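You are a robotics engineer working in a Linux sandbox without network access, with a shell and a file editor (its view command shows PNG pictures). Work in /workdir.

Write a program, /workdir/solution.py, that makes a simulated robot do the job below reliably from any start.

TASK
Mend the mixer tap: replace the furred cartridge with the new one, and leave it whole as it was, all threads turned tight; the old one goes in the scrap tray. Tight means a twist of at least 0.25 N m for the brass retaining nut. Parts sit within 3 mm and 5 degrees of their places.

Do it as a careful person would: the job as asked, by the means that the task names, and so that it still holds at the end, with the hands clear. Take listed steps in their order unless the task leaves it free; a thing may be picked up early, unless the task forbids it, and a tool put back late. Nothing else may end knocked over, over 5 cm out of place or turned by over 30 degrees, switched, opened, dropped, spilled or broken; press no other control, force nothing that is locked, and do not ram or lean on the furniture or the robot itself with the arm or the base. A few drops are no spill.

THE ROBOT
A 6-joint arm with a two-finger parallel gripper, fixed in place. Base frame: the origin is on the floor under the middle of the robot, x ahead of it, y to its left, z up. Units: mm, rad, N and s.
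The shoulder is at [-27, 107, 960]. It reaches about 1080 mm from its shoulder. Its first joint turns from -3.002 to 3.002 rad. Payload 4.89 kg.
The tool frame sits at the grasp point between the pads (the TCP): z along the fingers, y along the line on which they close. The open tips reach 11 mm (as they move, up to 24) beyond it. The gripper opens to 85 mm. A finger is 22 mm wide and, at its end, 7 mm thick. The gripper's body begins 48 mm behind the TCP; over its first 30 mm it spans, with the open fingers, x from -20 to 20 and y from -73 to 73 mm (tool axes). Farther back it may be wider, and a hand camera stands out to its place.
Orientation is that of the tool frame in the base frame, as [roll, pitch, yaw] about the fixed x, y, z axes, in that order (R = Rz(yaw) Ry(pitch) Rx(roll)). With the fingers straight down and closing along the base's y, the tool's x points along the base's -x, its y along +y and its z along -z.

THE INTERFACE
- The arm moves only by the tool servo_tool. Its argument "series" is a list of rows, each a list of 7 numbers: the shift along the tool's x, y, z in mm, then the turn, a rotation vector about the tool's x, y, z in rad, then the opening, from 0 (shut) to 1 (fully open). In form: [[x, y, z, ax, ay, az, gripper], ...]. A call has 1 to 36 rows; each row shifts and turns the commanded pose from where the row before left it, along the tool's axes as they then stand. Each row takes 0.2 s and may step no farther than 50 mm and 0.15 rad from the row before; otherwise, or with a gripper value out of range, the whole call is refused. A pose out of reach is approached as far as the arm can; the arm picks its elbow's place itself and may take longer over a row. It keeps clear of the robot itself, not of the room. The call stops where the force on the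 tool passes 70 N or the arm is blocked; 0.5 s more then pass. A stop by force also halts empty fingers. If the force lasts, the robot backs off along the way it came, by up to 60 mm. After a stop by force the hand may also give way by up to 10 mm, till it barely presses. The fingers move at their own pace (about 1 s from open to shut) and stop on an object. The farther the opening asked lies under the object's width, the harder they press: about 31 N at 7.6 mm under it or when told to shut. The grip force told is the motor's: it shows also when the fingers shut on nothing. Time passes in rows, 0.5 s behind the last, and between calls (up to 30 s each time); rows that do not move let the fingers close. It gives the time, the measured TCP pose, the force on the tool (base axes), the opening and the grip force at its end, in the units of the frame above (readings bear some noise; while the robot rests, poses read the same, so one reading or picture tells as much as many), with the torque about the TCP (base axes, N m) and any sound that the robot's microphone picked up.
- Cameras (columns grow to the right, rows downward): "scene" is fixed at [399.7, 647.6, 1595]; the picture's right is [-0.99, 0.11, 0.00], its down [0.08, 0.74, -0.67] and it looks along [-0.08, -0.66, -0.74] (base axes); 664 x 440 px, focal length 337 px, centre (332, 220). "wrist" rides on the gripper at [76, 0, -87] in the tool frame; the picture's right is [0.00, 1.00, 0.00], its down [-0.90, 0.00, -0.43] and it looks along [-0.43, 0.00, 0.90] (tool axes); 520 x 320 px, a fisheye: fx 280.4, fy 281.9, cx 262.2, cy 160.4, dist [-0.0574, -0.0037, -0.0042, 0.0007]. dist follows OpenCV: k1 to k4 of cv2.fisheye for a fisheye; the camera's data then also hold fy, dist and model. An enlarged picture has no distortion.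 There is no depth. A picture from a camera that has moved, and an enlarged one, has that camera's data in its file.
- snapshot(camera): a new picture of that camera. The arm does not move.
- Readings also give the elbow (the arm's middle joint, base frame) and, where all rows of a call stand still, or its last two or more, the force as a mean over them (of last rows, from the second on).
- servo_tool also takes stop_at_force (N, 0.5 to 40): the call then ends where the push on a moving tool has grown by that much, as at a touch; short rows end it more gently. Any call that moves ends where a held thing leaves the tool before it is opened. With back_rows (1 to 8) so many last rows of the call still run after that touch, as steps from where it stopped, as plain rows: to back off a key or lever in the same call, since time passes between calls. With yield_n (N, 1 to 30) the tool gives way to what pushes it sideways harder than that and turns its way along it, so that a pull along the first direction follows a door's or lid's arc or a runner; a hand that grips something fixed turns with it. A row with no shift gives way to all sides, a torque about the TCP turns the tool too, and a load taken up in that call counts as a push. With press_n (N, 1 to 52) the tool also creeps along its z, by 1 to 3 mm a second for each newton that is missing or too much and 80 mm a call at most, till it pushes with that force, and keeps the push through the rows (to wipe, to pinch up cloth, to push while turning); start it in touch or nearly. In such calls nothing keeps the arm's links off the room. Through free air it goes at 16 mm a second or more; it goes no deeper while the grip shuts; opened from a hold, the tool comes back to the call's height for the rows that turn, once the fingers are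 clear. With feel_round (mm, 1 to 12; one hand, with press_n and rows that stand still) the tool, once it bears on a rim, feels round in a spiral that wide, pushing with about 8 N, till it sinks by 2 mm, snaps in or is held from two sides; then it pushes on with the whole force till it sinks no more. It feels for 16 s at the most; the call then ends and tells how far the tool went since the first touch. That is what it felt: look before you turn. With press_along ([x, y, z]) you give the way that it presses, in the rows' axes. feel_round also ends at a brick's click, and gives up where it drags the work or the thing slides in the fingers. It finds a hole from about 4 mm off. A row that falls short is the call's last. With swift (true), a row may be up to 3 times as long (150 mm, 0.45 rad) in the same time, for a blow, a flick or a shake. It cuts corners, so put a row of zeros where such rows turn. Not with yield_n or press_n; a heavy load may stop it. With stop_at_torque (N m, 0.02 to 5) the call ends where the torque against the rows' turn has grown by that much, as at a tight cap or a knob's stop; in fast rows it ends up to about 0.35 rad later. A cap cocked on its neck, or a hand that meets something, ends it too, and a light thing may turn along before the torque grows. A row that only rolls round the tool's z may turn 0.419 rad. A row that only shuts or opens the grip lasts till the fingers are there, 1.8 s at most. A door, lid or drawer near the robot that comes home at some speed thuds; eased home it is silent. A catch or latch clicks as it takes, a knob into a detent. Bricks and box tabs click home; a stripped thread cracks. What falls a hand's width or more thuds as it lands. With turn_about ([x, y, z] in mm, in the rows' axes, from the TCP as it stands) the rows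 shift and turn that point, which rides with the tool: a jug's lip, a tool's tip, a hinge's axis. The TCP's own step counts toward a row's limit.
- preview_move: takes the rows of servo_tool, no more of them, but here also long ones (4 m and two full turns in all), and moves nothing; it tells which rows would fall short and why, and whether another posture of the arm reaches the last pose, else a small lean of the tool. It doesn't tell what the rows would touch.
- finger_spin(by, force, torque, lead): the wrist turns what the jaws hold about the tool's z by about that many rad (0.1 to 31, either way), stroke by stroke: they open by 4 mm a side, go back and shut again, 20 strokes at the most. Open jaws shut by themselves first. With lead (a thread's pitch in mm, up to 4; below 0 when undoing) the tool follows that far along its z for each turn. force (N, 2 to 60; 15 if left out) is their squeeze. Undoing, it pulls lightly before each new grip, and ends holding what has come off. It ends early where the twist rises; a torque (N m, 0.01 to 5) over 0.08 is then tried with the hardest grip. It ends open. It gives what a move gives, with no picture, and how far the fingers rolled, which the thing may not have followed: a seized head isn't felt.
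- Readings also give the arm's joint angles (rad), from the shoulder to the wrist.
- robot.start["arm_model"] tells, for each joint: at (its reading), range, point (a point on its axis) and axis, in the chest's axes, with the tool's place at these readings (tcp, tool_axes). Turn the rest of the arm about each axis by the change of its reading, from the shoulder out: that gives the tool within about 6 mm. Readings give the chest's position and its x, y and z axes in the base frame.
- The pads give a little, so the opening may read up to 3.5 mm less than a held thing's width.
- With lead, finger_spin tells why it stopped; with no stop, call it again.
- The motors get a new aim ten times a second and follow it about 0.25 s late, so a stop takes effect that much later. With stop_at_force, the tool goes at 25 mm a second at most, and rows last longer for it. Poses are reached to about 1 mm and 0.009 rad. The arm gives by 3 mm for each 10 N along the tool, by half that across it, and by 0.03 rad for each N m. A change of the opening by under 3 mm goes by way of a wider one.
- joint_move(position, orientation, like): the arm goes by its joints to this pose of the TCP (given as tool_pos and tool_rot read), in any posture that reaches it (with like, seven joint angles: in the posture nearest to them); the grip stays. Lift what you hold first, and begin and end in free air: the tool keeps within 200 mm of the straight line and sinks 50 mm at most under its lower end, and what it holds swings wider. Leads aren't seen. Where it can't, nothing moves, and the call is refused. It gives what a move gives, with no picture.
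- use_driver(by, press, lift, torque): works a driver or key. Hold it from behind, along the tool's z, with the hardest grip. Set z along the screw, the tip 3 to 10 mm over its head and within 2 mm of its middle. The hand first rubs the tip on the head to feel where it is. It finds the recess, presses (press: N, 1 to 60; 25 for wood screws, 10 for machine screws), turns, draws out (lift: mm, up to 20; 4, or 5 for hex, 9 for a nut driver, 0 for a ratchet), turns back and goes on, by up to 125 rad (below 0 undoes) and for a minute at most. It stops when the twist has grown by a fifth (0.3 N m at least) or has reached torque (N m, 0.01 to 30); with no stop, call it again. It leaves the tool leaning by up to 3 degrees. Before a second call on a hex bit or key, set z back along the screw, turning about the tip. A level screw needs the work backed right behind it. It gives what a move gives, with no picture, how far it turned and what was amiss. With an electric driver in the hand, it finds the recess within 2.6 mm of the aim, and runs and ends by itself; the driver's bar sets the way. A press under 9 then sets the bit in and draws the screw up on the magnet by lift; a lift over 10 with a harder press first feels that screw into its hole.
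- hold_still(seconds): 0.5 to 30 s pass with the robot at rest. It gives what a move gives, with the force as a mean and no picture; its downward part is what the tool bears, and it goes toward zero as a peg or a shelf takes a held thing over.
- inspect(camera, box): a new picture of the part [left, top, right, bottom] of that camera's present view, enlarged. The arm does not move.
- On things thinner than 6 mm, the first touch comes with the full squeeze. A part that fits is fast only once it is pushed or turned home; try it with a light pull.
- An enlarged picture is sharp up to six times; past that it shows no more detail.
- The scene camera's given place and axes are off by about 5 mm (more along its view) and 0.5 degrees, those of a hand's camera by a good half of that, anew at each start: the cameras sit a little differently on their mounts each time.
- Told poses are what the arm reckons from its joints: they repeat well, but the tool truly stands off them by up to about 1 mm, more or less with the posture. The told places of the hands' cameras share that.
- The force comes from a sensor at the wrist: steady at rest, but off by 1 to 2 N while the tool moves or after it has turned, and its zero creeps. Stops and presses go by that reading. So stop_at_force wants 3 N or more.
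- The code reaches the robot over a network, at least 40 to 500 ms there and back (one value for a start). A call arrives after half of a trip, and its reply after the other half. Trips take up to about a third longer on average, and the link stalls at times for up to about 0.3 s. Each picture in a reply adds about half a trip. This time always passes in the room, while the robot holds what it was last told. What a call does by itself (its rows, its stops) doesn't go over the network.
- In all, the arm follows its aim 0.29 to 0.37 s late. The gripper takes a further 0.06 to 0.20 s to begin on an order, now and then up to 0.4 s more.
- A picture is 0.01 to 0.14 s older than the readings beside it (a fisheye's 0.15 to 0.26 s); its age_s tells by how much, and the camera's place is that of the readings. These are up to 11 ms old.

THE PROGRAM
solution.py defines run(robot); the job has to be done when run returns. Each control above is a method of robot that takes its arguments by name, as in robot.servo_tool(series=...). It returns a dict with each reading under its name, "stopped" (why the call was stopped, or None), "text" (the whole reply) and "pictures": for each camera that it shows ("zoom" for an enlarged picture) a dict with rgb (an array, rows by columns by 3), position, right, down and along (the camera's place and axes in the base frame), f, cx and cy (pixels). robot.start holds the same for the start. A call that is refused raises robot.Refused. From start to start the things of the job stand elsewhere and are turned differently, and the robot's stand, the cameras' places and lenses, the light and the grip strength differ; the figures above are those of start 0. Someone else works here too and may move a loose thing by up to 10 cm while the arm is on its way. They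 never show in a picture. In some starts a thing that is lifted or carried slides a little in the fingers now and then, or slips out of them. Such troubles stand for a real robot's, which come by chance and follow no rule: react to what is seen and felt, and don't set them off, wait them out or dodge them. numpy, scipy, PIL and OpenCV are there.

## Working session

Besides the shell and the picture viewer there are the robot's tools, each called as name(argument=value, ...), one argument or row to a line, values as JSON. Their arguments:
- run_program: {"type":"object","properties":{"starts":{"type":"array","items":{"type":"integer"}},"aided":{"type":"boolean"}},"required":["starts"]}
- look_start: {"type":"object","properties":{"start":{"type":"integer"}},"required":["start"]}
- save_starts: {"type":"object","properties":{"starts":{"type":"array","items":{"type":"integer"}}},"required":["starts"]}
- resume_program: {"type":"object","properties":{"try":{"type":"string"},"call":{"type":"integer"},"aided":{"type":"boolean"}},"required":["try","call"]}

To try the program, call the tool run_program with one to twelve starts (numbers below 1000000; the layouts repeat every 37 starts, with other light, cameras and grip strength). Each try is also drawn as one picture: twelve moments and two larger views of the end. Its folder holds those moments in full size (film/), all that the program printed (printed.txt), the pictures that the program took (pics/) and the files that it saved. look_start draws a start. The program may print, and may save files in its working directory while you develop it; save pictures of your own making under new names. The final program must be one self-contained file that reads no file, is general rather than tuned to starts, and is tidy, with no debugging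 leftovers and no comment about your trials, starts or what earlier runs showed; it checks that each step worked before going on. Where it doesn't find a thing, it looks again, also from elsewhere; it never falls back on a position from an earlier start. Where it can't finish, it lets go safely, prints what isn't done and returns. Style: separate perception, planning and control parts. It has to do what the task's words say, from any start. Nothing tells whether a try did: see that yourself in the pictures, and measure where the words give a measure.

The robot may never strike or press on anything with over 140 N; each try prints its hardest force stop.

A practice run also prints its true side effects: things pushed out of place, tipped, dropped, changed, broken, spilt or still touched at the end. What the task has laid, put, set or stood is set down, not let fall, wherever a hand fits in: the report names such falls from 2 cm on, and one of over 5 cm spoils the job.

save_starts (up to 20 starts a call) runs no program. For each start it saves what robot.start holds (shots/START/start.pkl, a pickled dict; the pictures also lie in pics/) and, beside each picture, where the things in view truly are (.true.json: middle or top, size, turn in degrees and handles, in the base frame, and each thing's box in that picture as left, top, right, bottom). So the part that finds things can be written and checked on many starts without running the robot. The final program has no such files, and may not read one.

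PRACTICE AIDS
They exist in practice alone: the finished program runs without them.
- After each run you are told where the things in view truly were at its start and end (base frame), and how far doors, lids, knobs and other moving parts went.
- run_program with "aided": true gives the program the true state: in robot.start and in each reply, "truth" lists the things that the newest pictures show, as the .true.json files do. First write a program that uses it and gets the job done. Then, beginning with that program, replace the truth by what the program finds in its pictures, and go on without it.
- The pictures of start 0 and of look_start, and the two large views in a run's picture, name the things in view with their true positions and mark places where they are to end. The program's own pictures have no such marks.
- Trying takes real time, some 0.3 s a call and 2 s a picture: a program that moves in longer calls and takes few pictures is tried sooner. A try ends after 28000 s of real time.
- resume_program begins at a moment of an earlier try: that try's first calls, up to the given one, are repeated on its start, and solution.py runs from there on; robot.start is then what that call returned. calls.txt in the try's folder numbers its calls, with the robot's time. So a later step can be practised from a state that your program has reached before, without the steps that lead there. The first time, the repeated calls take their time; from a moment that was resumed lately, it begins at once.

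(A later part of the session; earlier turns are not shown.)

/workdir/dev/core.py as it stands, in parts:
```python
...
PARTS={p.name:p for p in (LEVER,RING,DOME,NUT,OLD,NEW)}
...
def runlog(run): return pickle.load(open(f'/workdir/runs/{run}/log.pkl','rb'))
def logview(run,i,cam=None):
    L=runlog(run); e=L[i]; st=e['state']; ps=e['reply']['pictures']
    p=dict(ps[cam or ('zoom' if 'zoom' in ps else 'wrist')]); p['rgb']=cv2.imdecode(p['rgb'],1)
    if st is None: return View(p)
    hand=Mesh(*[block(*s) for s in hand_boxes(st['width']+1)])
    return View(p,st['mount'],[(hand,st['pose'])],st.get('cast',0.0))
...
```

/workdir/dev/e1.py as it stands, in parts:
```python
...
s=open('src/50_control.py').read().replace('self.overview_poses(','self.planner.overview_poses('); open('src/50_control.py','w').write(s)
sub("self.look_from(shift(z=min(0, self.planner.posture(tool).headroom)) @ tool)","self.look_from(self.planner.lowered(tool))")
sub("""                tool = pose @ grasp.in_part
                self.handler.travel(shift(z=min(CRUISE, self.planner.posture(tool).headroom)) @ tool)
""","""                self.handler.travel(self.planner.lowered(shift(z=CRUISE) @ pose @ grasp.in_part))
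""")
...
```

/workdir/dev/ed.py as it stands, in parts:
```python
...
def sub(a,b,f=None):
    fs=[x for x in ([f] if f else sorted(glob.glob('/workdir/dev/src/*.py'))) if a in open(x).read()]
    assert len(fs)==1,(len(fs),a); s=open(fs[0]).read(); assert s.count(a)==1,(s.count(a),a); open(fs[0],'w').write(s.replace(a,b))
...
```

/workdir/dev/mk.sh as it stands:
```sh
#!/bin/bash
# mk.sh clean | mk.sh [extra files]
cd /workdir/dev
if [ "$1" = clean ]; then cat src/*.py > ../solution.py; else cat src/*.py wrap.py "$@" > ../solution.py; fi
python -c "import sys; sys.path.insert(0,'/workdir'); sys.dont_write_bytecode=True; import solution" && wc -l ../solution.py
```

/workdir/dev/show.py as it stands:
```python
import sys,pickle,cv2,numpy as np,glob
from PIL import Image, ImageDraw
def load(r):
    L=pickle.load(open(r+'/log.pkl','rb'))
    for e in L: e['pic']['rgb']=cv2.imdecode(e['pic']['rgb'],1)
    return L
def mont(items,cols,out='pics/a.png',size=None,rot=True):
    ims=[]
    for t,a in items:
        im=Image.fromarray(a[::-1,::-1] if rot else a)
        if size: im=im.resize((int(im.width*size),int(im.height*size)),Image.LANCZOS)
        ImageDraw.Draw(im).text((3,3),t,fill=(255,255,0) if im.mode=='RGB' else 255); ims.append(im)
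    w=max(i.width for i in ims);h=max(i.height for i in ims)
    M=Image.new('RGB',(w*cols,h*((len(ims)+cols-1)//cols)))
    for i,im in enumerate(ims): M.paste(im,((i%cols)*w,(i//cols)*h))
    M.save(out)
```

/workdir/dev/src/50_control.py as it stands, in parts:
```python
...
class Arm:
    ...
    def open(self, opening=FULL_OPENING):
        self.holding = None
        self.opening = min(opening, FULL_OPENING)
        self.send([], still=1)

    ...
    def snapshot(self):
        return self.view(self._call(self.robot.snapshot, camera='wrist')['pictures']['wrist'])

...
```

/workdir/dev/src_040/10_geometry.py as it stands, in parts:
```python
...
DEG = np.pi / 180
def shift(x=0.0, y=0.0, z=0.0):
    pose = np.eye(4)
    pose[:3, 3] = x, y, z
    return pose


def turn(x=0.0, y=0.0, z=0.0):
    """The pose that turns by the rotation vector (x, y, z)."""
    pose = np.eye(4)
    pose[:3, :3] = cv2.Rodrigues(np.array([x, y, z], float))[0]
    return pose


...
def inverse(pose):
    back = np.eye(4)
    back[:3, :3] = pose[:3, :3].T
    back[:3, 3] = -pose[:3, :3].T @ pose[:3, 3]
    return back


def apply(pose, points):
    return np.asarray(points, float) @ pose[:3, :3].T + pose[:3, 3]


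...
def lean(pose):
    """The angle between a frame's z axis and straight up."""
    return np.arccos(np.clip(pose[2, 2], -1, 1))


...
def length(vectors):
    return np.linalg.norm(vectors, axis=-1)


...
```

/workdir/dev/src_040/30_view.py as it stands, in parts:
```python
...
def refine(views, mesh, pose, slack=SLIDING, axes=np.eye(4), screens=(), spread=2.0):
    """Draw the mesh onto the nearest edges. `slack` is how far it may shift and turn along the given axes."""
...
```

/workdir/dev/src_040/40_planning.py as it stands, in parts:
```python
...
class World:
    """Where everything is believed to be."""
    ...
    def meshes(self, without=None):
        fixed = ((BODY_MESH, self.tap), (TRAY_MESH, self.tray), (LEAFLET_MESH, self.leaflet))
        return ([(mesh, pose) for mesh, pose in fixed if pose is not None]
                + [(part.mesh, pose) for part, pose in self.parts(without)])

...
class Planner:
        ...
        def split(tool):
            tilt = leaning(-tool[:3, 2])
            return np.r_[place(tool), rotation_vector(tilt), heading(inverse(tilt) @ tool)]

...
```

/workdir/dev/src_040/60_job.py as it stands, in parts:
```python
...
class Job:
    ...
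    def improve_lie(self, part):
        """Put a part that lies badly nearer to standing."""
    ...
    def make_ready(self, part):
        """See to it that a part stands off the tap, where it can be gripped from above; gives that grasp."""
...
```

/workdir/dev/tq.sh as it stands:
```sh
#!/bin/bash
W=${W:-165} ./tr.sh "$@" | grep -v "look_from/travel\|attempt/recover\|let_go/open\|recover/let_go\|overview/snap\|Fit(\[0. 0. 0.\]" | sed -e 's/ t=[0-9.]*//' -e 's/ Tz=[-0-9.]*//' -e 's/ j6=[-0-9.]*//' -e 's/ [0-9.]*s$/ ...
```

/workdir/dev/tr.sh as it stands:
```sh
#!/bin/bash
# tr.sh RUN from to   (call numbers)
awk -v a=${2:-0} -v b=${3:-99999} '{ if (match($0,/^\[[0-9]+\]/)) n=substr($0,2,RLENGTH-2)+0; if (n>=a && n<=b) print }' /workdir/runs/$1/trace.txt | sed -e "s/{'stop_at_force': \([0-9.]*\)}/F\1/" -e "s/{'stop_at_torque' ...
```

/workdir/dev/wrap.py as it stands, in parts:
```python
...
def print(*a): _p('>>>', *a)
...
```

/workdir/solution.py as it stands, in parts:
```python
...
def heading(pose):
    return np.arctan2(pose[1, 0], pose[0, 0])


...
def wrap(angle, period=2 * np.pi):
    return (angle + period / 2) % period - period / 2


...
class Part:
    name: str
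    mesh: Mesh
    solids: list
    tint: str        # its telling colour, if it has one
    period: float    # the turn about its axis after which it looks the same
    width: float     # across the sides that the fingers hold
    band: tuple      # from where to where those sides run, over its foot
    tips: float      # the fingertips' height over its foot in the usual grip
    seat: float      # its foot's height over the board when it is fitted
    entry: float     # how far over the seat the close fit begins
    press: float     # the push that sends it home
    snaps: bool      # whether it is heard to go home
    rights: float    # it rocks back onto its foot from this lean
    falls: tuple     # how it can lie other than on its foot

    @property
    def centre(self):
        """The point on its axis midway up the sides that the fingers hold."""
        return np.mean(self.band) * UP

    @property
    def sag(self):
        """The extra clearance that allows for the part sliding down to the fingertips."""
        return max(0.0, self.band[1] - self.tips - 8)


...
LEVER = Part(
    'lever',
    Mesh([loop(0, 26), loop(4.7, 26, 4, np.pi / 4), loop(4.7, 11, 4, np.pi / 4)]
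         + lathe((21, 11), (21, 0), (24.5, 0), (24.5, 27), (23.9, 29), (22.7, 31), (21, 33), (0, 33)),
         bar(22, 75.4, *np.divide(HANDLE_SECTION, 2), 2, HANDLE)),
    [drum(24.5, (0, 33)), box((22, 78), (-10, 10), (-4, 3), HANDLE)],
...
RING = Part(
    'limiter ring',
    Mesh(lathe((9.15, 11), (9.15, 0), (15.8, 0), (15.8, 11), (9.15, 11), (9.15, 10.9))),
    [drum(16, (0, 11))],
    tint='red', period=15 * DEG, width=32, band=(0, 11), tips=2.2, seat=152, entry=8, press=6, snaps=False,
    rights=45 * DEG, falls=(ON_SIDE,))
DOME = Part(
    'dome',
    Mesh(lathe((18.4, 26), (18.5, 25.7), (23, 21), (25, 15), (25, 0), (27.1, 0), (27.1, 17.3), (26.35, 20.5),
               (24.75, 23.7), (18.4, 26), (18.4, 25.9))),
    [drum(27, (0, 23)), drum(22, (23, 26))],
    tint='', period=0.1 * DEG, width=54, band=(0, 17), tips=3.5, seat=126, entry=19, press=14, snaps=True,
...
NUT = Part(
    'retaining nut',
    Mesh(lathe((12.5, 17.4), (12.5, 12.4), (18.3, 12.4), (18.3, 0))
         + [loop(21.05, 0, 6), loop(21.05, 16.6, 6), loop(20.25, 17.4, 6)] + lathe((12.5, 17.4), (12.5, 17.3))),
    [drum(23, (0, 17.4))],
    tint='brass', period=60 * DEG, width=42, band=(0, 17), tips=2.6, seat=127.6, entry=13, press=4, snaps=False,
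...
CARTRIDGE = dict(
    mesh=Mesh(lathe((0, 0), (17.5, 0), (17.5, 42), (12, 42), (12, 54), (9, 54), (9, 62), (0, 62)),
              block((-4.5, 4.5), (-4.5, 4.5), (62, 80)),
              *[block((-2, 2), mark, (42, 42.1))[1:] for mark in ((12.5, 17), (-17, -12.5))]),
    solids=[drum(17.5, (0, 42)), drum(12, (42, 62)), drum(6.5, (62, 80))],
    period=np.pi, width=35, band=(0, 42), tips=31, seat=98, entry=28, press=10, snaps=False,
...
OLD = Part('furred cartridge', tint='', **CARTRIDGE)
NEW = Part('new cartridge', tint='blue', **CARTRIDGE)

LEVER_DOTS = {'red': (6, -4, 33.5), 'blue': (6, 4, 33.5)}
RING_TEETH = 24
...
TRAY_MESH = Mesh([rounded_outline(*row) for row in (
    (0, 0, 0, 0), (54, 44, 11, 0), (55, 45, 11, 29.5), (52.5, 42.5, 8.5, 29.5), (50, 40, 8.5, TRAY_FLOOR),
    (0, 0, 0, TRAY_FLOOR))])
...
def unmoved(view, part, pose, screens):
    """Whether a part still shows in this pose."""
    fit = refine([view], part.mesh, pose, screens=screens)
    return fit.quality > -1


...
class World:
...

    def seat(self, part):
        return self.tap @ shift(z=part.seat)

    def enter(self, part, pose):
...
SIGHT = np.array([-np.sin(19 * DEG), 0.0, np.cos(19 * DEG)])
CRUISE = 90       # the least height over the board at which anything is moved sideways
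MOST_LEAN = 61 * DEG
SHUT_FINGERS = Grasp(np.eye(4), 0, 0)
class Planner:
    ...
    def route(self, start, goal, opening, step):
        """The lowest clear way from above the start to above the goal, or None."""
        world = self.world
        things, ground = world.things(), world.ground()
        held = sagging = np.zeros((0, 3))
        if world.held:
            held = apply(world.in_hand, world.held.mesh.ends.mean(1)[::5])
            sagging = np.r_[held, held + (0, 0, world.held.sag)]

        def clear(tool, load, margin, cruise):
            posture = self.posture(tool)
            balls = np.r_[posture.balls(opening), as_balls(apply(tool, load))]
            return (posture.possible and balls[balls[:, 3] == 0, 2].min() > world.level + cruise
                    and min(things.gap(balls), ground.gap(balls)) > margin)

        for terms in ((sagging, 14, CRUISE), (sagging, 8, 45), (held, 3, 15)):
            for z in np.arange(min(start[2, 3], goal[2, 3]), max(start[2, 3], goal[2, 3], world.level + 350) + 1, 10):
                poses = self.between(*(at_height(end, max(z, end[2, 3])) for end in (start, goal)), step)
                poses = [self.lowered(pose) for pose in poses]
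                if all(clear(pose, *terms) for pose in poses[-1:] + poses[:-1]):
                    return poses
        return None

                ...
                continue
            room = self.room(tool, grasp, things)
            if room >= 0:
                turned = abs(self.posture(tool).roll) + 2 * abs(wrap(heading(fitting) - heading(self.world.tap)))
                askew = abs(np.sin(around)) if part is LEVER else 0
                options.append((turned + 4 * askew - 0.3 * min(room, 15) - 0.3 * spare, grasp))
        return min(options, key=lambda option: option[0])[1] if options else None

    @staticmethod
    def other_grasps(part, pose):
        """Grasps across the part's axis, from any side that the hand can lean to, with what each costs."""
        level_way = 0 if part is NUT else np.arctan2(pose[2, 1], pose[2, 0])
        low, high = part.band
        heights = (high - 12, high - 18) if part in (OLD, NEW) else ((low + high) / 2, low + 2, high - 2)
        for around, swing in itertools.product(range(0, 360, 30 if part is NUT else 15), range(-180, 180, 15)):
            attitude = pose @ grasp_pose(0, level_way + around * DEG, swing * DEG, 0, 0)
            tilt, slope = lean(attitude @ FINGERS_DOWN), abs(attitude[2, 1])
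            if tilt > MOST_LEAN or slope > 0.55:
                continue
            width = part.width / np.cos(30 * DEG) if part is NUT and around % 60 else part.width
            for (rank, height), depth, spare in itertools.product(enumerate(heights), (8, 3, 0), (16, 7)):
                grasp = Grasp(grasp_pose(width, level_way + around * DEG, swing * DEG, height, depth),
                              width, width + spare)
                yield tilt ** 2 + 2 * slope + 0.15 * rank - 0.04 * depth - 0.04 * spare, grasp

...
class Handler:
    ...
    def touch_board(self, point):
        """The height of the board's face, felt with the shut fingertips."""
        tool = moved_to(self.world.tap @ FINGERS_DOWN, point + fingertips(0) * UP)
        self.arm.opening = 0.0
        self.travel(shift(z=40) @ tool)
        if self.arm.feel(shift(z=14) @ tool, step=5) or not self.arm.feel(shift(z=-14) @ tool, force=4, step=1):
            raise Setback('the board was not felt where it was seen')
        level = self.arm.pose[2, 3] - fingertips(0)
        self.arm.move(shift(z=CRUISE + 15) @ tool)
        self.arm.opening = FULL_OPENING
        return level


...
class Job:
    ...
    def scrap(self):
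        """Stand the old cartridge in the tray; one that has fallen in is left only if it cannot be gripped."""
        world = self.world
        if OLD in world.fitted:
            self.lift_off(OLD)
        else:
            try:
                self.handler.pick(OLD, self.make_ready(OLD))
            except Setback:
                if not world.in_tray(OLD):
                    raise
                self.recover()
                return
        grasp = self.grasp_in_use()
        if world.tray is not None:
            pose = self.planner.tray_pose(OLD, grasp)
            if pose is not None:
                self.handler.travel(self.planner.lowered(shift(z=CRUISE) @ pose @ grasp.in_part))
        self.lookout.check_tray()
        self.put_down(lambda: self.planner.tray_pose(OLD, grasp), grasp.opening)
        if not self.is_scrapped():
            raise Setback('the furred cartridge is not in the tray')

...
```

run_program(
  starts=[5,11,18,24,29,33,748327,477984],
  aided=true,
)

```text
start 5: the program ran to its end; ended at 182 s after 96 calls; force stops 0; side effects: mixer cartridge on the floor; picture: runs/046_start5/film.png
truly, at the start (base frame, mm): new cartridge middle [638.0, 215.0, 758.0], turned -95.0 degrees; chrome dome cover middle [830.0, 375.0, 888.0], turned -90.0 degrees; tap lever middle [804.0, 375.0, 923.0], turned -90.0 degrees; scrap tray top [794.0, 168.0, 753.0], turned -101.0 degrees
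truly, at the end (base frame, mm): chrome dome cover middle [830.0, 375.0, 888.0], turned -90.0 degrees; tap lever middle [804.0, 375.0, 923.0], turned -90.0 degrees; scrap tray top [794.0, 168.0, 753.0], turned -101.0 degrees; scrap tray middle [794.0, 168.0, 764.0], turned -101.0 degrees; mixer tap leaflet middle [1095.0, 375.0, 873.0], turned -86.0 degrees; mixer tap body middle [806.0, 375.0, 812.0], turned -90.0 degrees; tap repair work board middle [805.0, 375.0, 744.0], turned -90.0 degrees
Stopped: the new cartridge is nowhere to be seen. Not done: stand the new cartridge ready; take off the lever; take off the limiter ring; take off the dome; take off the retaining nut; put the furred cartridge in the scrap tray; fit the new cartridge; fit the retaining nut; fit the dome; fit the limiter ring; fit the lever; see that the furred cartridge is still in the tray.
calls 97 cpu 42

start 11: the program ran to its end; ended at 1059 s after 448 calls; force stops 0; side effects: none; picture: runs/046_start11/film.png
truly, at the start (base frame, mm): new cartridge middle [613.0, -386.0, 789.0], turned -116.0 degrees; chrome dome cover middle [817.0, -357.0, 888.0], turned -135.0 degrees; tap lever middle [799.0, -339.0, 923.0], turned -135.0 degrees; scrap tray top [690.0, -505.0, 753.0], turned -135.0 degrees
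truly, at the end (base frame, mm): chrome dome cover middle [818.0, -357.0, 888.0], turned -105.0 degrees; tap lever middle [800.0, -339.0, 923.0], turned -135.0 degrees; furred cartridge middle [690.0, -505.0, 793.0], turned -135.0 degrees; scrap tray top [690.0, -505.0, 753.0], turned -135.0 degrees; scrap tray middle [690.0, -505.0, 764.0], turned -135.0 degrees; mixer tap body middle [802.0, -340.0, 812.0], turned -135.0 degrees; tap repair work board middle [800.0, -339.0, 744.0], turned -135.0 degrees; mixer tap leaflet middle [988.0, -554.0, 873.0], turned -154.0 degrees
The nut was tightened to 0.53 N m.
calls 449 cpu 180

start 18: the program ran to its end; ended at 908 s after 454 calls; force stops 0; side effects: none; picture: runs/046_start18/film.png
truly, at the start (base frame, mm): new cartridge middle [580.0, -246.0, 757.0], turned 47.0 degrees; chrome dome cover middle [781.0, -321.0, 888.0], turned -135.0 degrees; tap lever middle [763.0, -303.0, 923.0], turned -135.0 degrees; scrap tray top [654.0, -470.0, 753.0], turned -135.0 degrees
truly, at the end (base frame, mm): chrome dome cover middle [781.0, -322.0, 888.0], turned -136.0 degrees; tap lever middle [763.0, -303.0, 923.0], turned -135.0 degrees; furred cartridge middle [654.0, -471.0, 793.0], turned -135.0 degrees; scrap tray top [654.0, -470.0, 753.0], turned -135.0 degrees; scrap tray middle [654.0, -470.0, 764.0], turned -135.0 degrees; mixer tap body middle [764.0, -305.0, 812.0], turned -135.0 degrees; tap repair work board middle [764.0, -304.0, 744.0], turned -135.0 degrees; mixer tap leaflet middle [966.0, -540.0, 873.0], turned -141.0 degrees
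The nut was tightened to 0.65 N m.
Setback (fit the lever): the fingers met something on their way to a part.
calls 455 cpu 137

start 24: the program ran to its end; ended at 725 s after 379 calls; force stops 0; side effects: none; picture: runs/046_start24/film.png
truly, at the start (base frame, mm): new cartridge middle [525.0, -357.0, 780.0], turned -36.0 degrees; chrome dome cover middle [746.0, -357.0, 888.0], turned -135.0 degrees; tap lever middle [728.0, -339.0, 923.0], turned -135.0 degrees; scrap tray top [619.0, -505.0, 753.0], turned -135.0 degrees
truly, at the end (base frame, mm): chrome dome cover middle [748.0, -357.0, 888.0], turned -130.0 degrees; tap lever middle [729.0, -338.0, 923.0], turned -135.0 degrees; furred cartridge middle [621.0, -504.0, 793.0], turned -134.0 degrees; scrap tray top [620.0, -505.0, 753.0], turned -135.0 degrees; scrap tray middle [620.0, -505.0, 764.0], turned -135.0 degrees; mixer tap body middle [731.0, -340.0, 812.0], turned -135.0 degrees; tap repair work board middle [729.0, -339.0, 744.0], turned -135.0 degrees; mixer tap leaflet middle [896.0, -562.0, 873.0], turned -124.0 degrees
The nut was tightened to 0.42 N m.
calls 380 cpu 63

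start 29: the program ran to its end; ended at 701 s after 293 calls; force stops 0; side effects: mixer worn on the floor; mixer worn was dropped, not set down; picture: runs/046_start29/film.png
truly, at the start (base frame, mm): new cartridge middle [775.0, -390.0, 789.0], turned 136.0 degrees; chrome dome cover middle [852.0, -321.0, 888.0], turned -135.0 degrees; tap lever middle [834.0, -303.0, 923.0], turned -135.0 degrees; scrap tray top [669.0, -411.0, 753.0], turned 135.0 degrees
truly, at the end (base frame, mm): new cartridge middle [775.0, -390.0, 789.0], turned 136.0 degrees; heat limiter ring middle [772.0, -468.0, 754.0], turned -135.0 degrees; brass retaining nut middle [721.0, -516.0, 758.0], turned 95.0 degrees; chrome dome cover middle [948.0, -119.0, 762.0], turned -135.0 degrees; tap lever middle [873.0, -172.0, 770.0], turned -135.0 degrees; scrap tray top [666.0, -414.0, 753.0], turned 133.0 degrees; scrap tray middle [666.0, -414.0, 764.0], turned 133.0 degrees; mixer tap body middle [835.0, -304.0, 812.0], turned -135.0 degrees; tap repair work board middle [834.0, -303.0, 744.0], turned -135.0 degrees; mixer tap leaflet middle [1050.0, -567.0, 873.0], turned -141.0 degrees
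Stopped: the furred cartridge is nowhere to be seen. Not done: put the furred cartridge in the scrap tray; fit the new cartridge; fit the retaining nut; fit the dome; fit the limiter ring; fit the lever; see that the furred cartridge is still in the tray.
calls 294 cpu 198

start 33: the program ran to its end; ended at 815 s after 420 calls; force stops 0; side effects: none; picture: runs/046_start33/film.png
truly, at the start (base frame, mm): new cartridge middle [735.0, 219.0, 789.0], turned 106.0 degrees; chrome dome cover middle [830.0, 375.0, 888.0], turned -90.0 degrees; tap lever middle [804.0, 375.0, 923.0], turned -90.0 degrees; scrap tray top [845.0, 180.0, 753.0], turned -90.0 degrees
truly, at the end (base frame, mm): chrome dome cover middle [828.0, 375.0, 888.0], turned 59.0 degrees; tap lever middle [802.0, 374.0, 923.0], turned -89.0 degrees; furred cartridge middle [844.0, 179.0, 793.0], turned -90.0 degrees; scrap tray top [844.0, 180.0, 753.0], turned -90.0 degrees; scrap tray middle [844.0, 180.0, 764.0], turned -90.0 degrees; mixer tap body middle [804.0, 375.0, 812.0], turned -90.0 degrees; tap repair work board middle [804.0, 375.0, 744.0], turned -90.0 degrees; mixer tap leaflet middle [1104.0, 347.0, 873.0], turned -98.0 degrees
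Setback (fit the retaining nut): the fingers closed to 27 mm on a part of 42 mm.
The nut was tightened to 0.49 N m.
calls 421 cpu 82

start 748327: the program ran to its end; ended at 812 s after 470 calls; force stops 0; side effects: none; picture: runs/046_start748327/film.png
truly, at the start (base frame, mm): new cartridge middle [654.0, -186.0, 780.0], turned 110.0 degrees; chrome dome cover middle [530.0, -225.0, 888.0], turned -90.0 degrees; tap lever middle [504.0, -225.0, 923.0], turned -90.0 degrees; scrap tray top [545.0, -420.0, 753.0], turned -90.0 degrees; mixer tap body middle [506.0, -225.0, 812.0], turned -90.0 degrees; tap repair work board middle [505.0, -225.0, 744.0], turned -90.0 degrees
truly, at the end (base frame, mm): chrome dome cover middle [531.0, -226.0, 888.0], turned -100.0 degrees; tap lever middle [506.0, -226.0, 923.0], turned -88.0 degrees; furred cartridge middle [546.0, -420.0, 793.0], turned -90.0 degrees; scrap tray top [546.0, -420.0, 753.0], turned -90.0 degrees; scrap tray middle [546.0, -420.0, 764.0], turned -90.0 degrees; mixer tap body middle [508.0, -225.0, 812.0], turned -90.0 degrees; tap repair work board middle [506.0, -225.0, 744.0], turned -90.0 degrees; mixer tap leaflet middle [829.0, -236.0, 873.0], turned -97.0 degrees
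The nut was tightened to 0.41 N m.
calls 471 cpu 74

start 477984: the program ran to its end; ended at 808 s after 421 calls; force stops 0; side effects: none; picture: runs/046_start477984/film.png
truly, at the start (base frame, mm): new cartridge middle [579.0, -246.0, 757.0], turned 47.0 degrees; chrome dome cover middle [781.0, -322.0, 888.0], turned -135.0 degrees; tap lever middle [763.0, -304.0, 923.0], turned -135.0 degrees; scrap tray top [654.0, -470.0, 753.0], turned -135.0 degrees
truly, at the end (base frame, mm): chrome dome cover middle [780.0, -322.0, 888.0], turned -135.0 degrees; tap lever middle [763.0, -303.0, 923.0], turned -136.0 degrees; furred cartridge middle [654.0, -470.0, 793.0], turned -135.0 degrees; scrap tray top [654.0, -470.0, 753.0], turned -135.0 degrees; scrap tray middle [654.0, -470.0, 764.0], turned -135.0 degrees; mixer tap body middle [764.0, -305.0, 812.0], turned -135.0 degrees; tap repair work board middle [763.0, -304.0, 744.0], turned -135.0 degrees; mixer tap leaflet middle [966.0, -541.0, 873.0], turned -141.0 degrees
The nut was tightened to 0.50 N m.
calls 422 cpu 72
```

```bash
cd /workdir/dev; for s in 5 29; do grep 'left the tool' ../runs/046_start$s/trace.txt | cut -c1-150; done; grep -n 'def \|^PARTS' core.py; cat > um.py <<'E'
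from core import *
import re,glob,sys
rng=np.random.default_rng(0)
P=[];N=[]
for f in sorted(sum([glob.glob(f'/workdir/runs/{r}_*/trace.txt') for r in sys.argv[1:]],[])):
    run=f.split('/')[3]; log=runlog(run); last=None
    for l in open(f):
        if 'see_unmoved/close_up' not in l: continue
        i=int(l[1:l.index(']')]); v=logview(run,i); st=log[i]['state']
        w=World(); w.board,w.tap,w.tray,w.leaflet=st['board'],st['tap'],st['tray'],st['leaflet']
        w.fitted={PARTS[k]:p for k,p in st['fitted'].items()}; w.loose={PARTS[k]:p for k,p in st['loose'].items()}
        ray=lambda p: length(apply(inverse(st['pose']),apply(w.loose[p],p.centre))[:2])
        part=min(w.loose,key=ray); pose=w.loose[part]; sc=w.meshes(without=part)
        far=apply(inverse(st['pose']),apply(pose,part.centre))[2]>45
        def go(pose):
            fit=refine([v],part.mesh,pose,screens=sc); return fit.quality,fit.weakest,fit.seen,length(apply(fit.pose,part.centre)-apply(pose,part.centre))
        tr=[length(np.array(t['centre'])-apply(pose,part.mesh.middle)) for t in log[i]['reply'].get('truth') or [] if part.name in t['name'] and 'centre' in t]
        P.append((run,i,part.name,far,lean(pose)/DEG,*go(pose),min(tr+[99])))
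        for k in range(6):
            d=rng.uniform(8,40); a=rng.uniform(0,7); c=shift(*apply(pose,part.centre))
            N.append((run,i,part.name,far,lean(pose)/DEG,*go(shift(d*np.cos(a),d*np.sin(a))@c@turn(z=rng.uniform(-.8,.8))@inverse(c)@pose),d))
import pickle; pickle.dump((P,N),open('um.pkl','wb'))
fmt=lambda r:'%s %d %s far=%d lean %.0f q %.2f/%.2f seen %.0f shift %.1f true %.0f'%r
print(len(P)); [print(fmt(r)) for r in sorted(P,key=lambda r:r[5])[:20]]
print('shift'); [print(fmt(r)) for r in sorted([r for r in P if r[-1]<12],key=lambda r:-r[8])[:4]]
for n in PARTS:
    p=[r for r in P if r[2]==n and r[-1]<12]; q=[r[5] for r in N if r[2]==n and r[8]<4]
    if p: print(n,len(p),'pos',np.percentile([r[5] for r in p],[0,10,50]).round(2).tolist(),'seen',round(min(r[7] for r in p)),'neg',np.percentile(q,[50,90,100]).round(2).tolist())
E
python um.py 046
```

```text
[43] set_down/travel n24  t=90.4 p=[716.8, 233.3, 894.7] F=[-0.6, 0.8, -1.5] Tz=-0.06 w=20.5 j6=-1.745 thud stopped in row 11: the held thing left the
[146] set_down/travel n15  t=287.7 p=[753.6, -467.0, 965.6] F=[-0.6, -1.1, -0.7] Tz=-0.04 w=51.9 j6=0.031 thud DROP: the held thing left the tool 
[178] lift_off/take_off n5  t=355.6 p=[851.3, -320.7, 936.6] F=[-0.2, 0.3, -0.3] Tz=-0.01 w=45.5 j6=0.239  DROP: the held thing left the tool 
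[194] set_down/travel n7  t=400.8 p=[734.9, -345.5, 943.0] F=[-0.2, -0.1, -1.0] Tz=-0.01 w=45.5 j6=0.129 thud DROP: the held thing left the tool 
7:def draw(view,items,img=None,crop=None):
18:def toolpose(e):
20:def tr(e,n):
24:PARTS={p.name:p for p in (LEVER,RING,DOME,NUT,OLD,NEW)}
27:def runlog(run): return pickle.load(open(f'/workdir/runs/{run}/log.pkl','rb'))
28:def logview(run,i,cam=None):
34:def logworld(run,i):
39:def logplanner(run,i):
97
046_start33 195 retaining nut far=0 lean 0 q 0.27/0.22 seen 469 shift 0.7 true 99
046_start477984 370 limiter ring far=1 lean 0 q 0.52/0.51 seen 224 shift 0.4 true 2
046_start24 317 limiter ring far=1 lean 0 q 0.53/0.51 seen 225 shift 1.4 true 1
046_start11 408 limiter ring far=0 lean 0 q 0.53/0.53 seen 214 shift 0.5 true 2
046_start18 321 limiter ring far=1 lean 0 q 0.54/0.52 seen 224 shift 0.7 true 1
046_start477984 351 limiter ring far=0 lean 0 q 0.54/0.53 seen 216 shift 0.2 true 2
046_start24 339 limiter ring far=0 lean 0 q 0.57/0.56 seen 216 shift 1.8 true 1
046_start477984 349 limiter ring far=1 lean 0 q 0.57/0.56 seen 224 shift 0.4 true 2
046_start11 406 limiter ring far=1 lean 0 q 0.58/0.56 seen 225 shift 0.3 true 2
046_start748327 402 limiter ring far=1 lean 0 q 0.58/0.57 seen 224 shift 0.2 true 1
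046_start33 337 limiter ring far=0 lean 0 q 0.60/0.59 seen 215 shift 0.5 true 2
046_start748327 404 limiter ring far=0 lean 0 q 0.62/0.60 seen 216 shift 0.4 true 1
046_start33 335 limiter ring far=1 lean 0 q 0.62/0.60 seen 225 shift 0.5 true 2
046_start18 412 lever far=0 lean 93 q 0.63/0.45 seen 507 shift 1.7 true 2
046_start11 93 lever far=0 lean 89 q 0.65/0.51 seen 476 shift 1.1 true 3
046_start24 319 limiter ring far=0 lean 0 q 0.67/0.65 seen 216 shift 1.7 true 1
046_start18 410 lever far=1 lean 93 q 0.67/0.46 seen 504 shift 1.3 true 2
046_start18 437 lever far=0 lean 1 q 0.68/0.65 seen 462 shift 0.7 true 1
046_start33 376 lever far=0 lean 90 q 0.69/0.60 seen 457 shift 1.0 true 2
046_start11 91 lever far=1 lean 89 q 0.70/0.57 seen 471 shift 0.8 true 3
shift
046_start11 72 lever far=0 lean 164 q 0.70/0.58 seen 552 shift 3.5 true 3
046_start11 70 lever far=1 lean 164 q 0.71/0.65 seen 599 shift 2.0 true 3
046_start18 398 lever far=1 lean 91 q 0.71/0.45 seen 309 shift 1.8 true 6
046_start24 339 limiter ring far=0 lean 0 q 0.57/0.56 seen 216 shift 1.8 true 1
lever 27 pos [0.63, 0.68, 0.74] seen 309 neg [0.17, 0.24, 0.4]
limiter ring 16 pos [0.52, 0.53, 0.58] seen 214 neg [0.19, 0.32, 0.36]
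dome 16 pos [0.78, 0.8, 0.84] seen 422 neg [0.22, 0.29, 0.34]
retaining nut 17 pos [0.85, 0.87, 0.88] seen 444 neg [0.24, 0.31, 0.35]
new cartridge 20 pos [0.7, 0.73, 0.77] seen 311 neg [0.2, 0.26, 0.31]
```

```bash
cd /workdir/dev; python - <<'E'
import glob,re,pickle,numpy as np
rows=[]
for f in sorted(glob.glob('/workdir/runs/0[1-4][0-9]_*/trace.txt')):
    run=f.split('/')[3]
    if int(run[:3])<20: continue
    T=open(f).read().split('\n'); idx=[n for n,l in enumerate(T) if l.startswith('[') and 'left the' in l]
    if not idx: continue
    log=pickle.load(open(f.replace('trace.txt','log.pkl'),'rb'))
    stop=[l for l in T if 'Stopped' in l]
    for n in idx:
        i=int(T[n][1:T[n].index(']')]); st=log[i]['state']
        if not st or not st['held']: continue
        z=log[i]['reply']['tool_pos'][2]-749
        lost=n==idx[-1] and bool(stop) and st['held'] in stop[0].split('Not done')[0]
        rows.append((st['held'],round(z),lost,run,'DROP' in T[n]))
import collections
for name in sorted({r[0] for r in rows}):
    R=[r for r in rows if r[0]==name]; print(name,len(R),'lost',sum(r[2] for r in R))
    if 'cartridge' in name: print('   ',' '.join(f"{r[1]}{'X' if r[2] else ''}" for r in sorted(R)))
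E
W=170 ./tq.sh 046_start5 28 46
```

```text
dome 44 lost 2
furred cartridge 29 lost 2
    43 53 92 96 96 103 147 164 187 188 188 188 191 194 194 194X 196 197 197 198 198 198 198 198 198 198 198 198X 199
lever 30 lost 3
limiter ring 46 lost 0
new cartridge 31 lost 3
    43 49 53 73 74 78 82 86 87 91 91 92 92 92 94 129 137X 146 146X 147 148 148 175 191 195 196 196 199X 202 203 205
retaining nut 51 lost 1
[30] look
[32] look
 * fit_anyhow new cartridge -> Fit([677.7 211.2 757.4] b[152.1 163.6 8.5] h85.1 l89.3 q=0.77/0.72 seen=841)
 * examine new cartridge -> [677.7 211.2 757.4] b[152.1 163.6 8.5] h85.1 l89.3
 * fitting_grasp new cartridge -> None
 * fitting_grasp new cartridge -> Grasp([-0. 0. 53.5] z[0.0 -0.0 -1.0] y[0.5 -0.87 0.0] 51)
 * regrasp new cartridge -> (Grasp([ 5.4 8.7 40.3] z[-0.37 -0.6 -0.71] y[0.85 -0.53 0.0] 51) [854.9 264.6 748.9] b[-25. 110. 0.] h-58.3 l0.0)
[33] close_on/travel n1 p=[566.2 215.1 887.6] F=[-1.0 0.2 -1.6] w=51.2 
[34] close_on/travel n25 p=[599.8 218.0 887.4] F=[1.0 -1.4 0.4] w=51.2 
[35] close_on/travel n4 p=[599.6 218.8 807.4] F=[1.7 -1.2 0.5] w=51.2 
[36] see_unmoved/close_up inspect
[37] close_on/feel n11 F5 p=[636.3 214.6 768.4] F=[-0.4 0.2 0.1] w=51.2 
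[38] see_unmoved/close_up inspect
[39] close_on/settle n2 p=[637.8 215.4 768.5] F=[-0.1 0.2 0.0] w=51.2 
[40] close_on/grip n1 p=[637.7 215.3 767.7] F=[-0.3 0.7 0.4] w=34.6 
[41] improve_lie/pick n8 p=[637.8 214.5 805.7] F=[0.1 0.0 -0.8] w=34.6 
[42] set_down/travel n5 p=[637.8 214.6 896.7] F=[0.2 -0.2 -0.8] w=34.6 
[43] set_down/travel n24 p=[716.8 233.3 894.7] F=[-0.6 0.8 -1.5] w=20.5 thud stopped in row 11: the held thing left the tool; the commanded pose
>>> Setback (stand the new cartridge ready): the part has slipped from the fingers.
```

```bash
cd /workdir/dev; python - <<'E'
from ed import *
sub('''    return fit.quality > -1
''','''    return fit.quality > 0.4 and length(apply(fit.pose, part.centre) - apply(pose, part.centre)) < 5
''')
sub('''NEW = Part('new cartridge', tint='blue', **CARTRIDGE)
''','''NEW = Part('new cartridge', tint='blue', **CARTRIDGE)
PARTS = LEVER, RING, DOME, NUT, OLD, NEW
''')
sub('''    def seat(self, part):
        return self.tap @ shift(z=part.seat)
''','''    @property
    def cruise(self):
        """The least height over the board for moving sideways: over whatever someone may have put in the way."""
        meshes = [TRAY_MESH] + [part.mesh for part in PARTS if part not in self.fitted and part is not self.held]
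        return max(mesh.corners[:, 2].max() for mesh in meshes) + 10

    def seat(self, part):
        return self.tap @ shift(z=part.seat)
''')
sub('''CRUISE = 90       # the least height over the board at which anything is moved sideways
''','')
sub('((sagging, 14, CRUISE), (sagging, 8, 45), (held, 3, 15))','((sagging, 14, world.cruise), (sagging, 8, world.cruise / 2), (held, 3, 15))')
sub('shift(z=CRUISE + 15)','shift(z=self.world.cruise + 15)')
sub('shift(z=CRUISE) @ pose','shift(z=90) @ pose')
sub('''    @staticmethod
    def other_grasps(part, pose):''','''    def other_grasps(self, part, pose):''')
sub('''            width = part.width / np.cos(30 * DEG) if part is NUT and around % 60 else part.width
''','''            width = part.width / np.cos(30 * DEG) if part is NUT and around % 60 else part.width
            turned = abs(wrap(heading(attitude) - heading(self.world.tap)))
''')
sub('yield tilt ** 2 + 2 * slope + 0.15 * rank','yield tilt ** 2 + 2 * slope + 0.02 * turned + 0.15 * rank')
E
./mk.sh clean; grep -n CRUISE ../solution.py; awk 'length>120' ../solution.py; python -m pyflakes ../solution.py 2>&1 | head; cat rs2.py; sed -n '34,45p' core.py
```

```text
2294 ../solution.py
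python3.13: No module named pyflakes
# rs2.py RUN PART : writes res.py that carries on from the last snapshot of a traced run
from core import *
r=sys.argv[1]; L=runlog(r); i=max(k for k,e in enumerate(L) if e['name']=='snapshot'); st=L[-1]['state']; s=L[0]['reply']
A=lambda x: 'None' if x is None else f'np.array({np.asarray(x).tolist()})'
D=lambda d: '{'+', '.join(f'_P[{k!r}]:{A(v)}' for k,v in d.items())+'}'
open('res.py','w').write(f'''
_init=Job.__init__; _P={{p.name:p for p in (LEVER,RING,DOME,NUT,OLD,NEW)}}
def _init2(s,robot):
    robot.start.update(robot.snapshot(camera='wrist')); robot.start.setdefault('arm_model',dict(point={s['arm_model']['point'][:1]})); _init(s,robot)
Job.__init__=_init2
def _main(job):
    w,a,L=job.world,job.arm,job.lookout
    a.mount={A(st['mount'])}; a.cast={A(st['cast'])}; w.board={A(st['board'])}; w.tap={A(st['tap'])}; w.tray={A(st['tray'])}; w.leaflet={A(st['leaflet'])}
    w.fitted={D(st['fitted'])}; w.loose={D(st['loose'])}; L.first_overview=L.overview()
    steps=job.steps(); k=[n for n,_ in steps].index({sys.argv[2]!r}); job.steps=lambda:steps[k:]; job.run()
'''); print('call',i)
def logworld(run,i):
    st=runlog(run)[i]['state']; w=World()
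    w.board,w.tap,w.tray,w.leaflet=st['board'],st['tap'],st['tray'],st['leaflet']
    w.fitted={PARTS[k]:v for k,v in st['fitted'].items()}; w.loose={PARTS[k]:v for k,v in st['loose'].items()}
    w.held=PARTS.get(st['held']); w.in_hand=st['in_hand']; return w
def logplanner(run,i):
    s=runlog(run)[0]['reply']; return Planner(logworld(run,i),np.add(s['chest position'],s['arm_model']['point'][0]))
```

```bash
cd /workdir/dev; python - <<'E'
from core import *
L=runlog('041_start186473'); st=L[34]['state']; s=L[0]['reply']
A=lambda x: 'None' if x is None else f'np.array({np.asarray(x).tolist()})'
D=lambda d: '{'+', '.join(f'_P[{k!r}]:{A(v)}' for k,v in d.items())+'}'
open('res.py','w').write(f'''
_init=Job.__init__; _P={{p.name:p for p in PARTS}}
def _init2(s,robot):
    robot.start.update(robot.snapshot(camera='wrist')); robot.start.setdefault('arm_model',dict(point={s['arm_model']['point'][:1]})); _init(s,robot)
Job.__init__=_init2
def _main(job):
    w,a,L=job.world,job.arm,job.lookout
    a.mount={A(st['mount'])}; a.cast={A(st['cast'])}; w.board={A(st['board'])}; w.tap={A(st['tap'])}; w.tray={A(st['tray'])}; w.leaflet={A(st['leaflet'])}
    w.fitted={D(st['fitted'])}; w.loose={D(st['loose'])}
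    def first():
        if not job.retrying: job.improve_lie(NEW)
        job.make_ready(NEW)
    job.steps=lambda:[('stand', first)]; job.run()
''')
E
./mk.sh res.py
```

```text
2372 ../solution.py
```

resume_program(
  try="040_start186473",
  call=34,
)

```text
start 186473: the program ran to its end; ended at 140 s after 31 calls; force stops 0; side effects: none; picture: runs/047_start186473/film.png
truly, at the start (base frame, mm): new cartridge middle [639.0, 213.0, 758.0], turned -84.0 degrees; chrome dome cover middle [830.0, 375.0, 888.0], turned -90.0 degrees; tap lever middle [804.0, 375.0, 923.0], turned -90.0 degrees; scrap tray top [844.0, 212.0, 753.0], turned -45.0 degrees
truly, at the end (base frame, mm): new cartridge middle [736.0, 255.0, 789.0], turned 18.0 degrees; chrome dome cover middle [830.0, 375.0, 888.0], turned -90.0 degrees; tap lever middle [804.0, 375.0, 923.0], turned -90.0 degrees; scrap tray top [844.0, 212.0, 753.0], turned -45.0 degrees; mixer tap body middle [806.0, 375.0, 812.0], turned -90.0 degrees; scrap tray middle [844.0, 212.0, 764.0], turned -45.0 degrees; tap repair work board middle [805.0, 375.0, 744.0], turned -90.0 degrees; mixer tap leaflet middle [1121.0, 307.0, 873.0], turned -97.0 degrees
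Setback (stand): the new cartridge is no longer where it was seen.
calls 32 cpu 9
```

```bash
cd /workdir/dev; grep 'set_down/travel' ../runs/047_start186473/trace.txt | cut -c1-110; ./mk.sh clean; cp ../solution.py solution_048.py; cp -r src src_048; python -c "
import random
random.seed(4711)
done={s%37 for s in [646005, 591926, 686514, 787849, 396401, 581768, 581275, 601294, 318677, 454070, 415958, 853252]}
L=[l for l in range(37) if l not in done]; random.shuffle(L)
s=[37*random.randrange(3000,27000)+l for l in L]
print(s[:12]); print(s[12:])"
```

```text
[22] set_down/travel n2  t=119.2 p=[670.3, 225.9, 836.5] F=[-0.4, -0.6, -1.1] Tz=-0.03 w=34.3 j6=-0.848   
[23] set_down/travel n21  t=124.2 p=[743.7, 248.2, 839.7] F=[-1.8, -1.3, 2.3] Tz=-0.26 w=34.3 j6=0.541   
2294 ../solution.py
[865402, 235055, 387488, 444457, 130409, 277711, 266139, 229428, 906651, 116610, 119265, 405642]
[259584, 295629, 684586, 257587, 446235, 685538, 622950, 774059, 269176, 770182, 259922, 398404, 230705]
```

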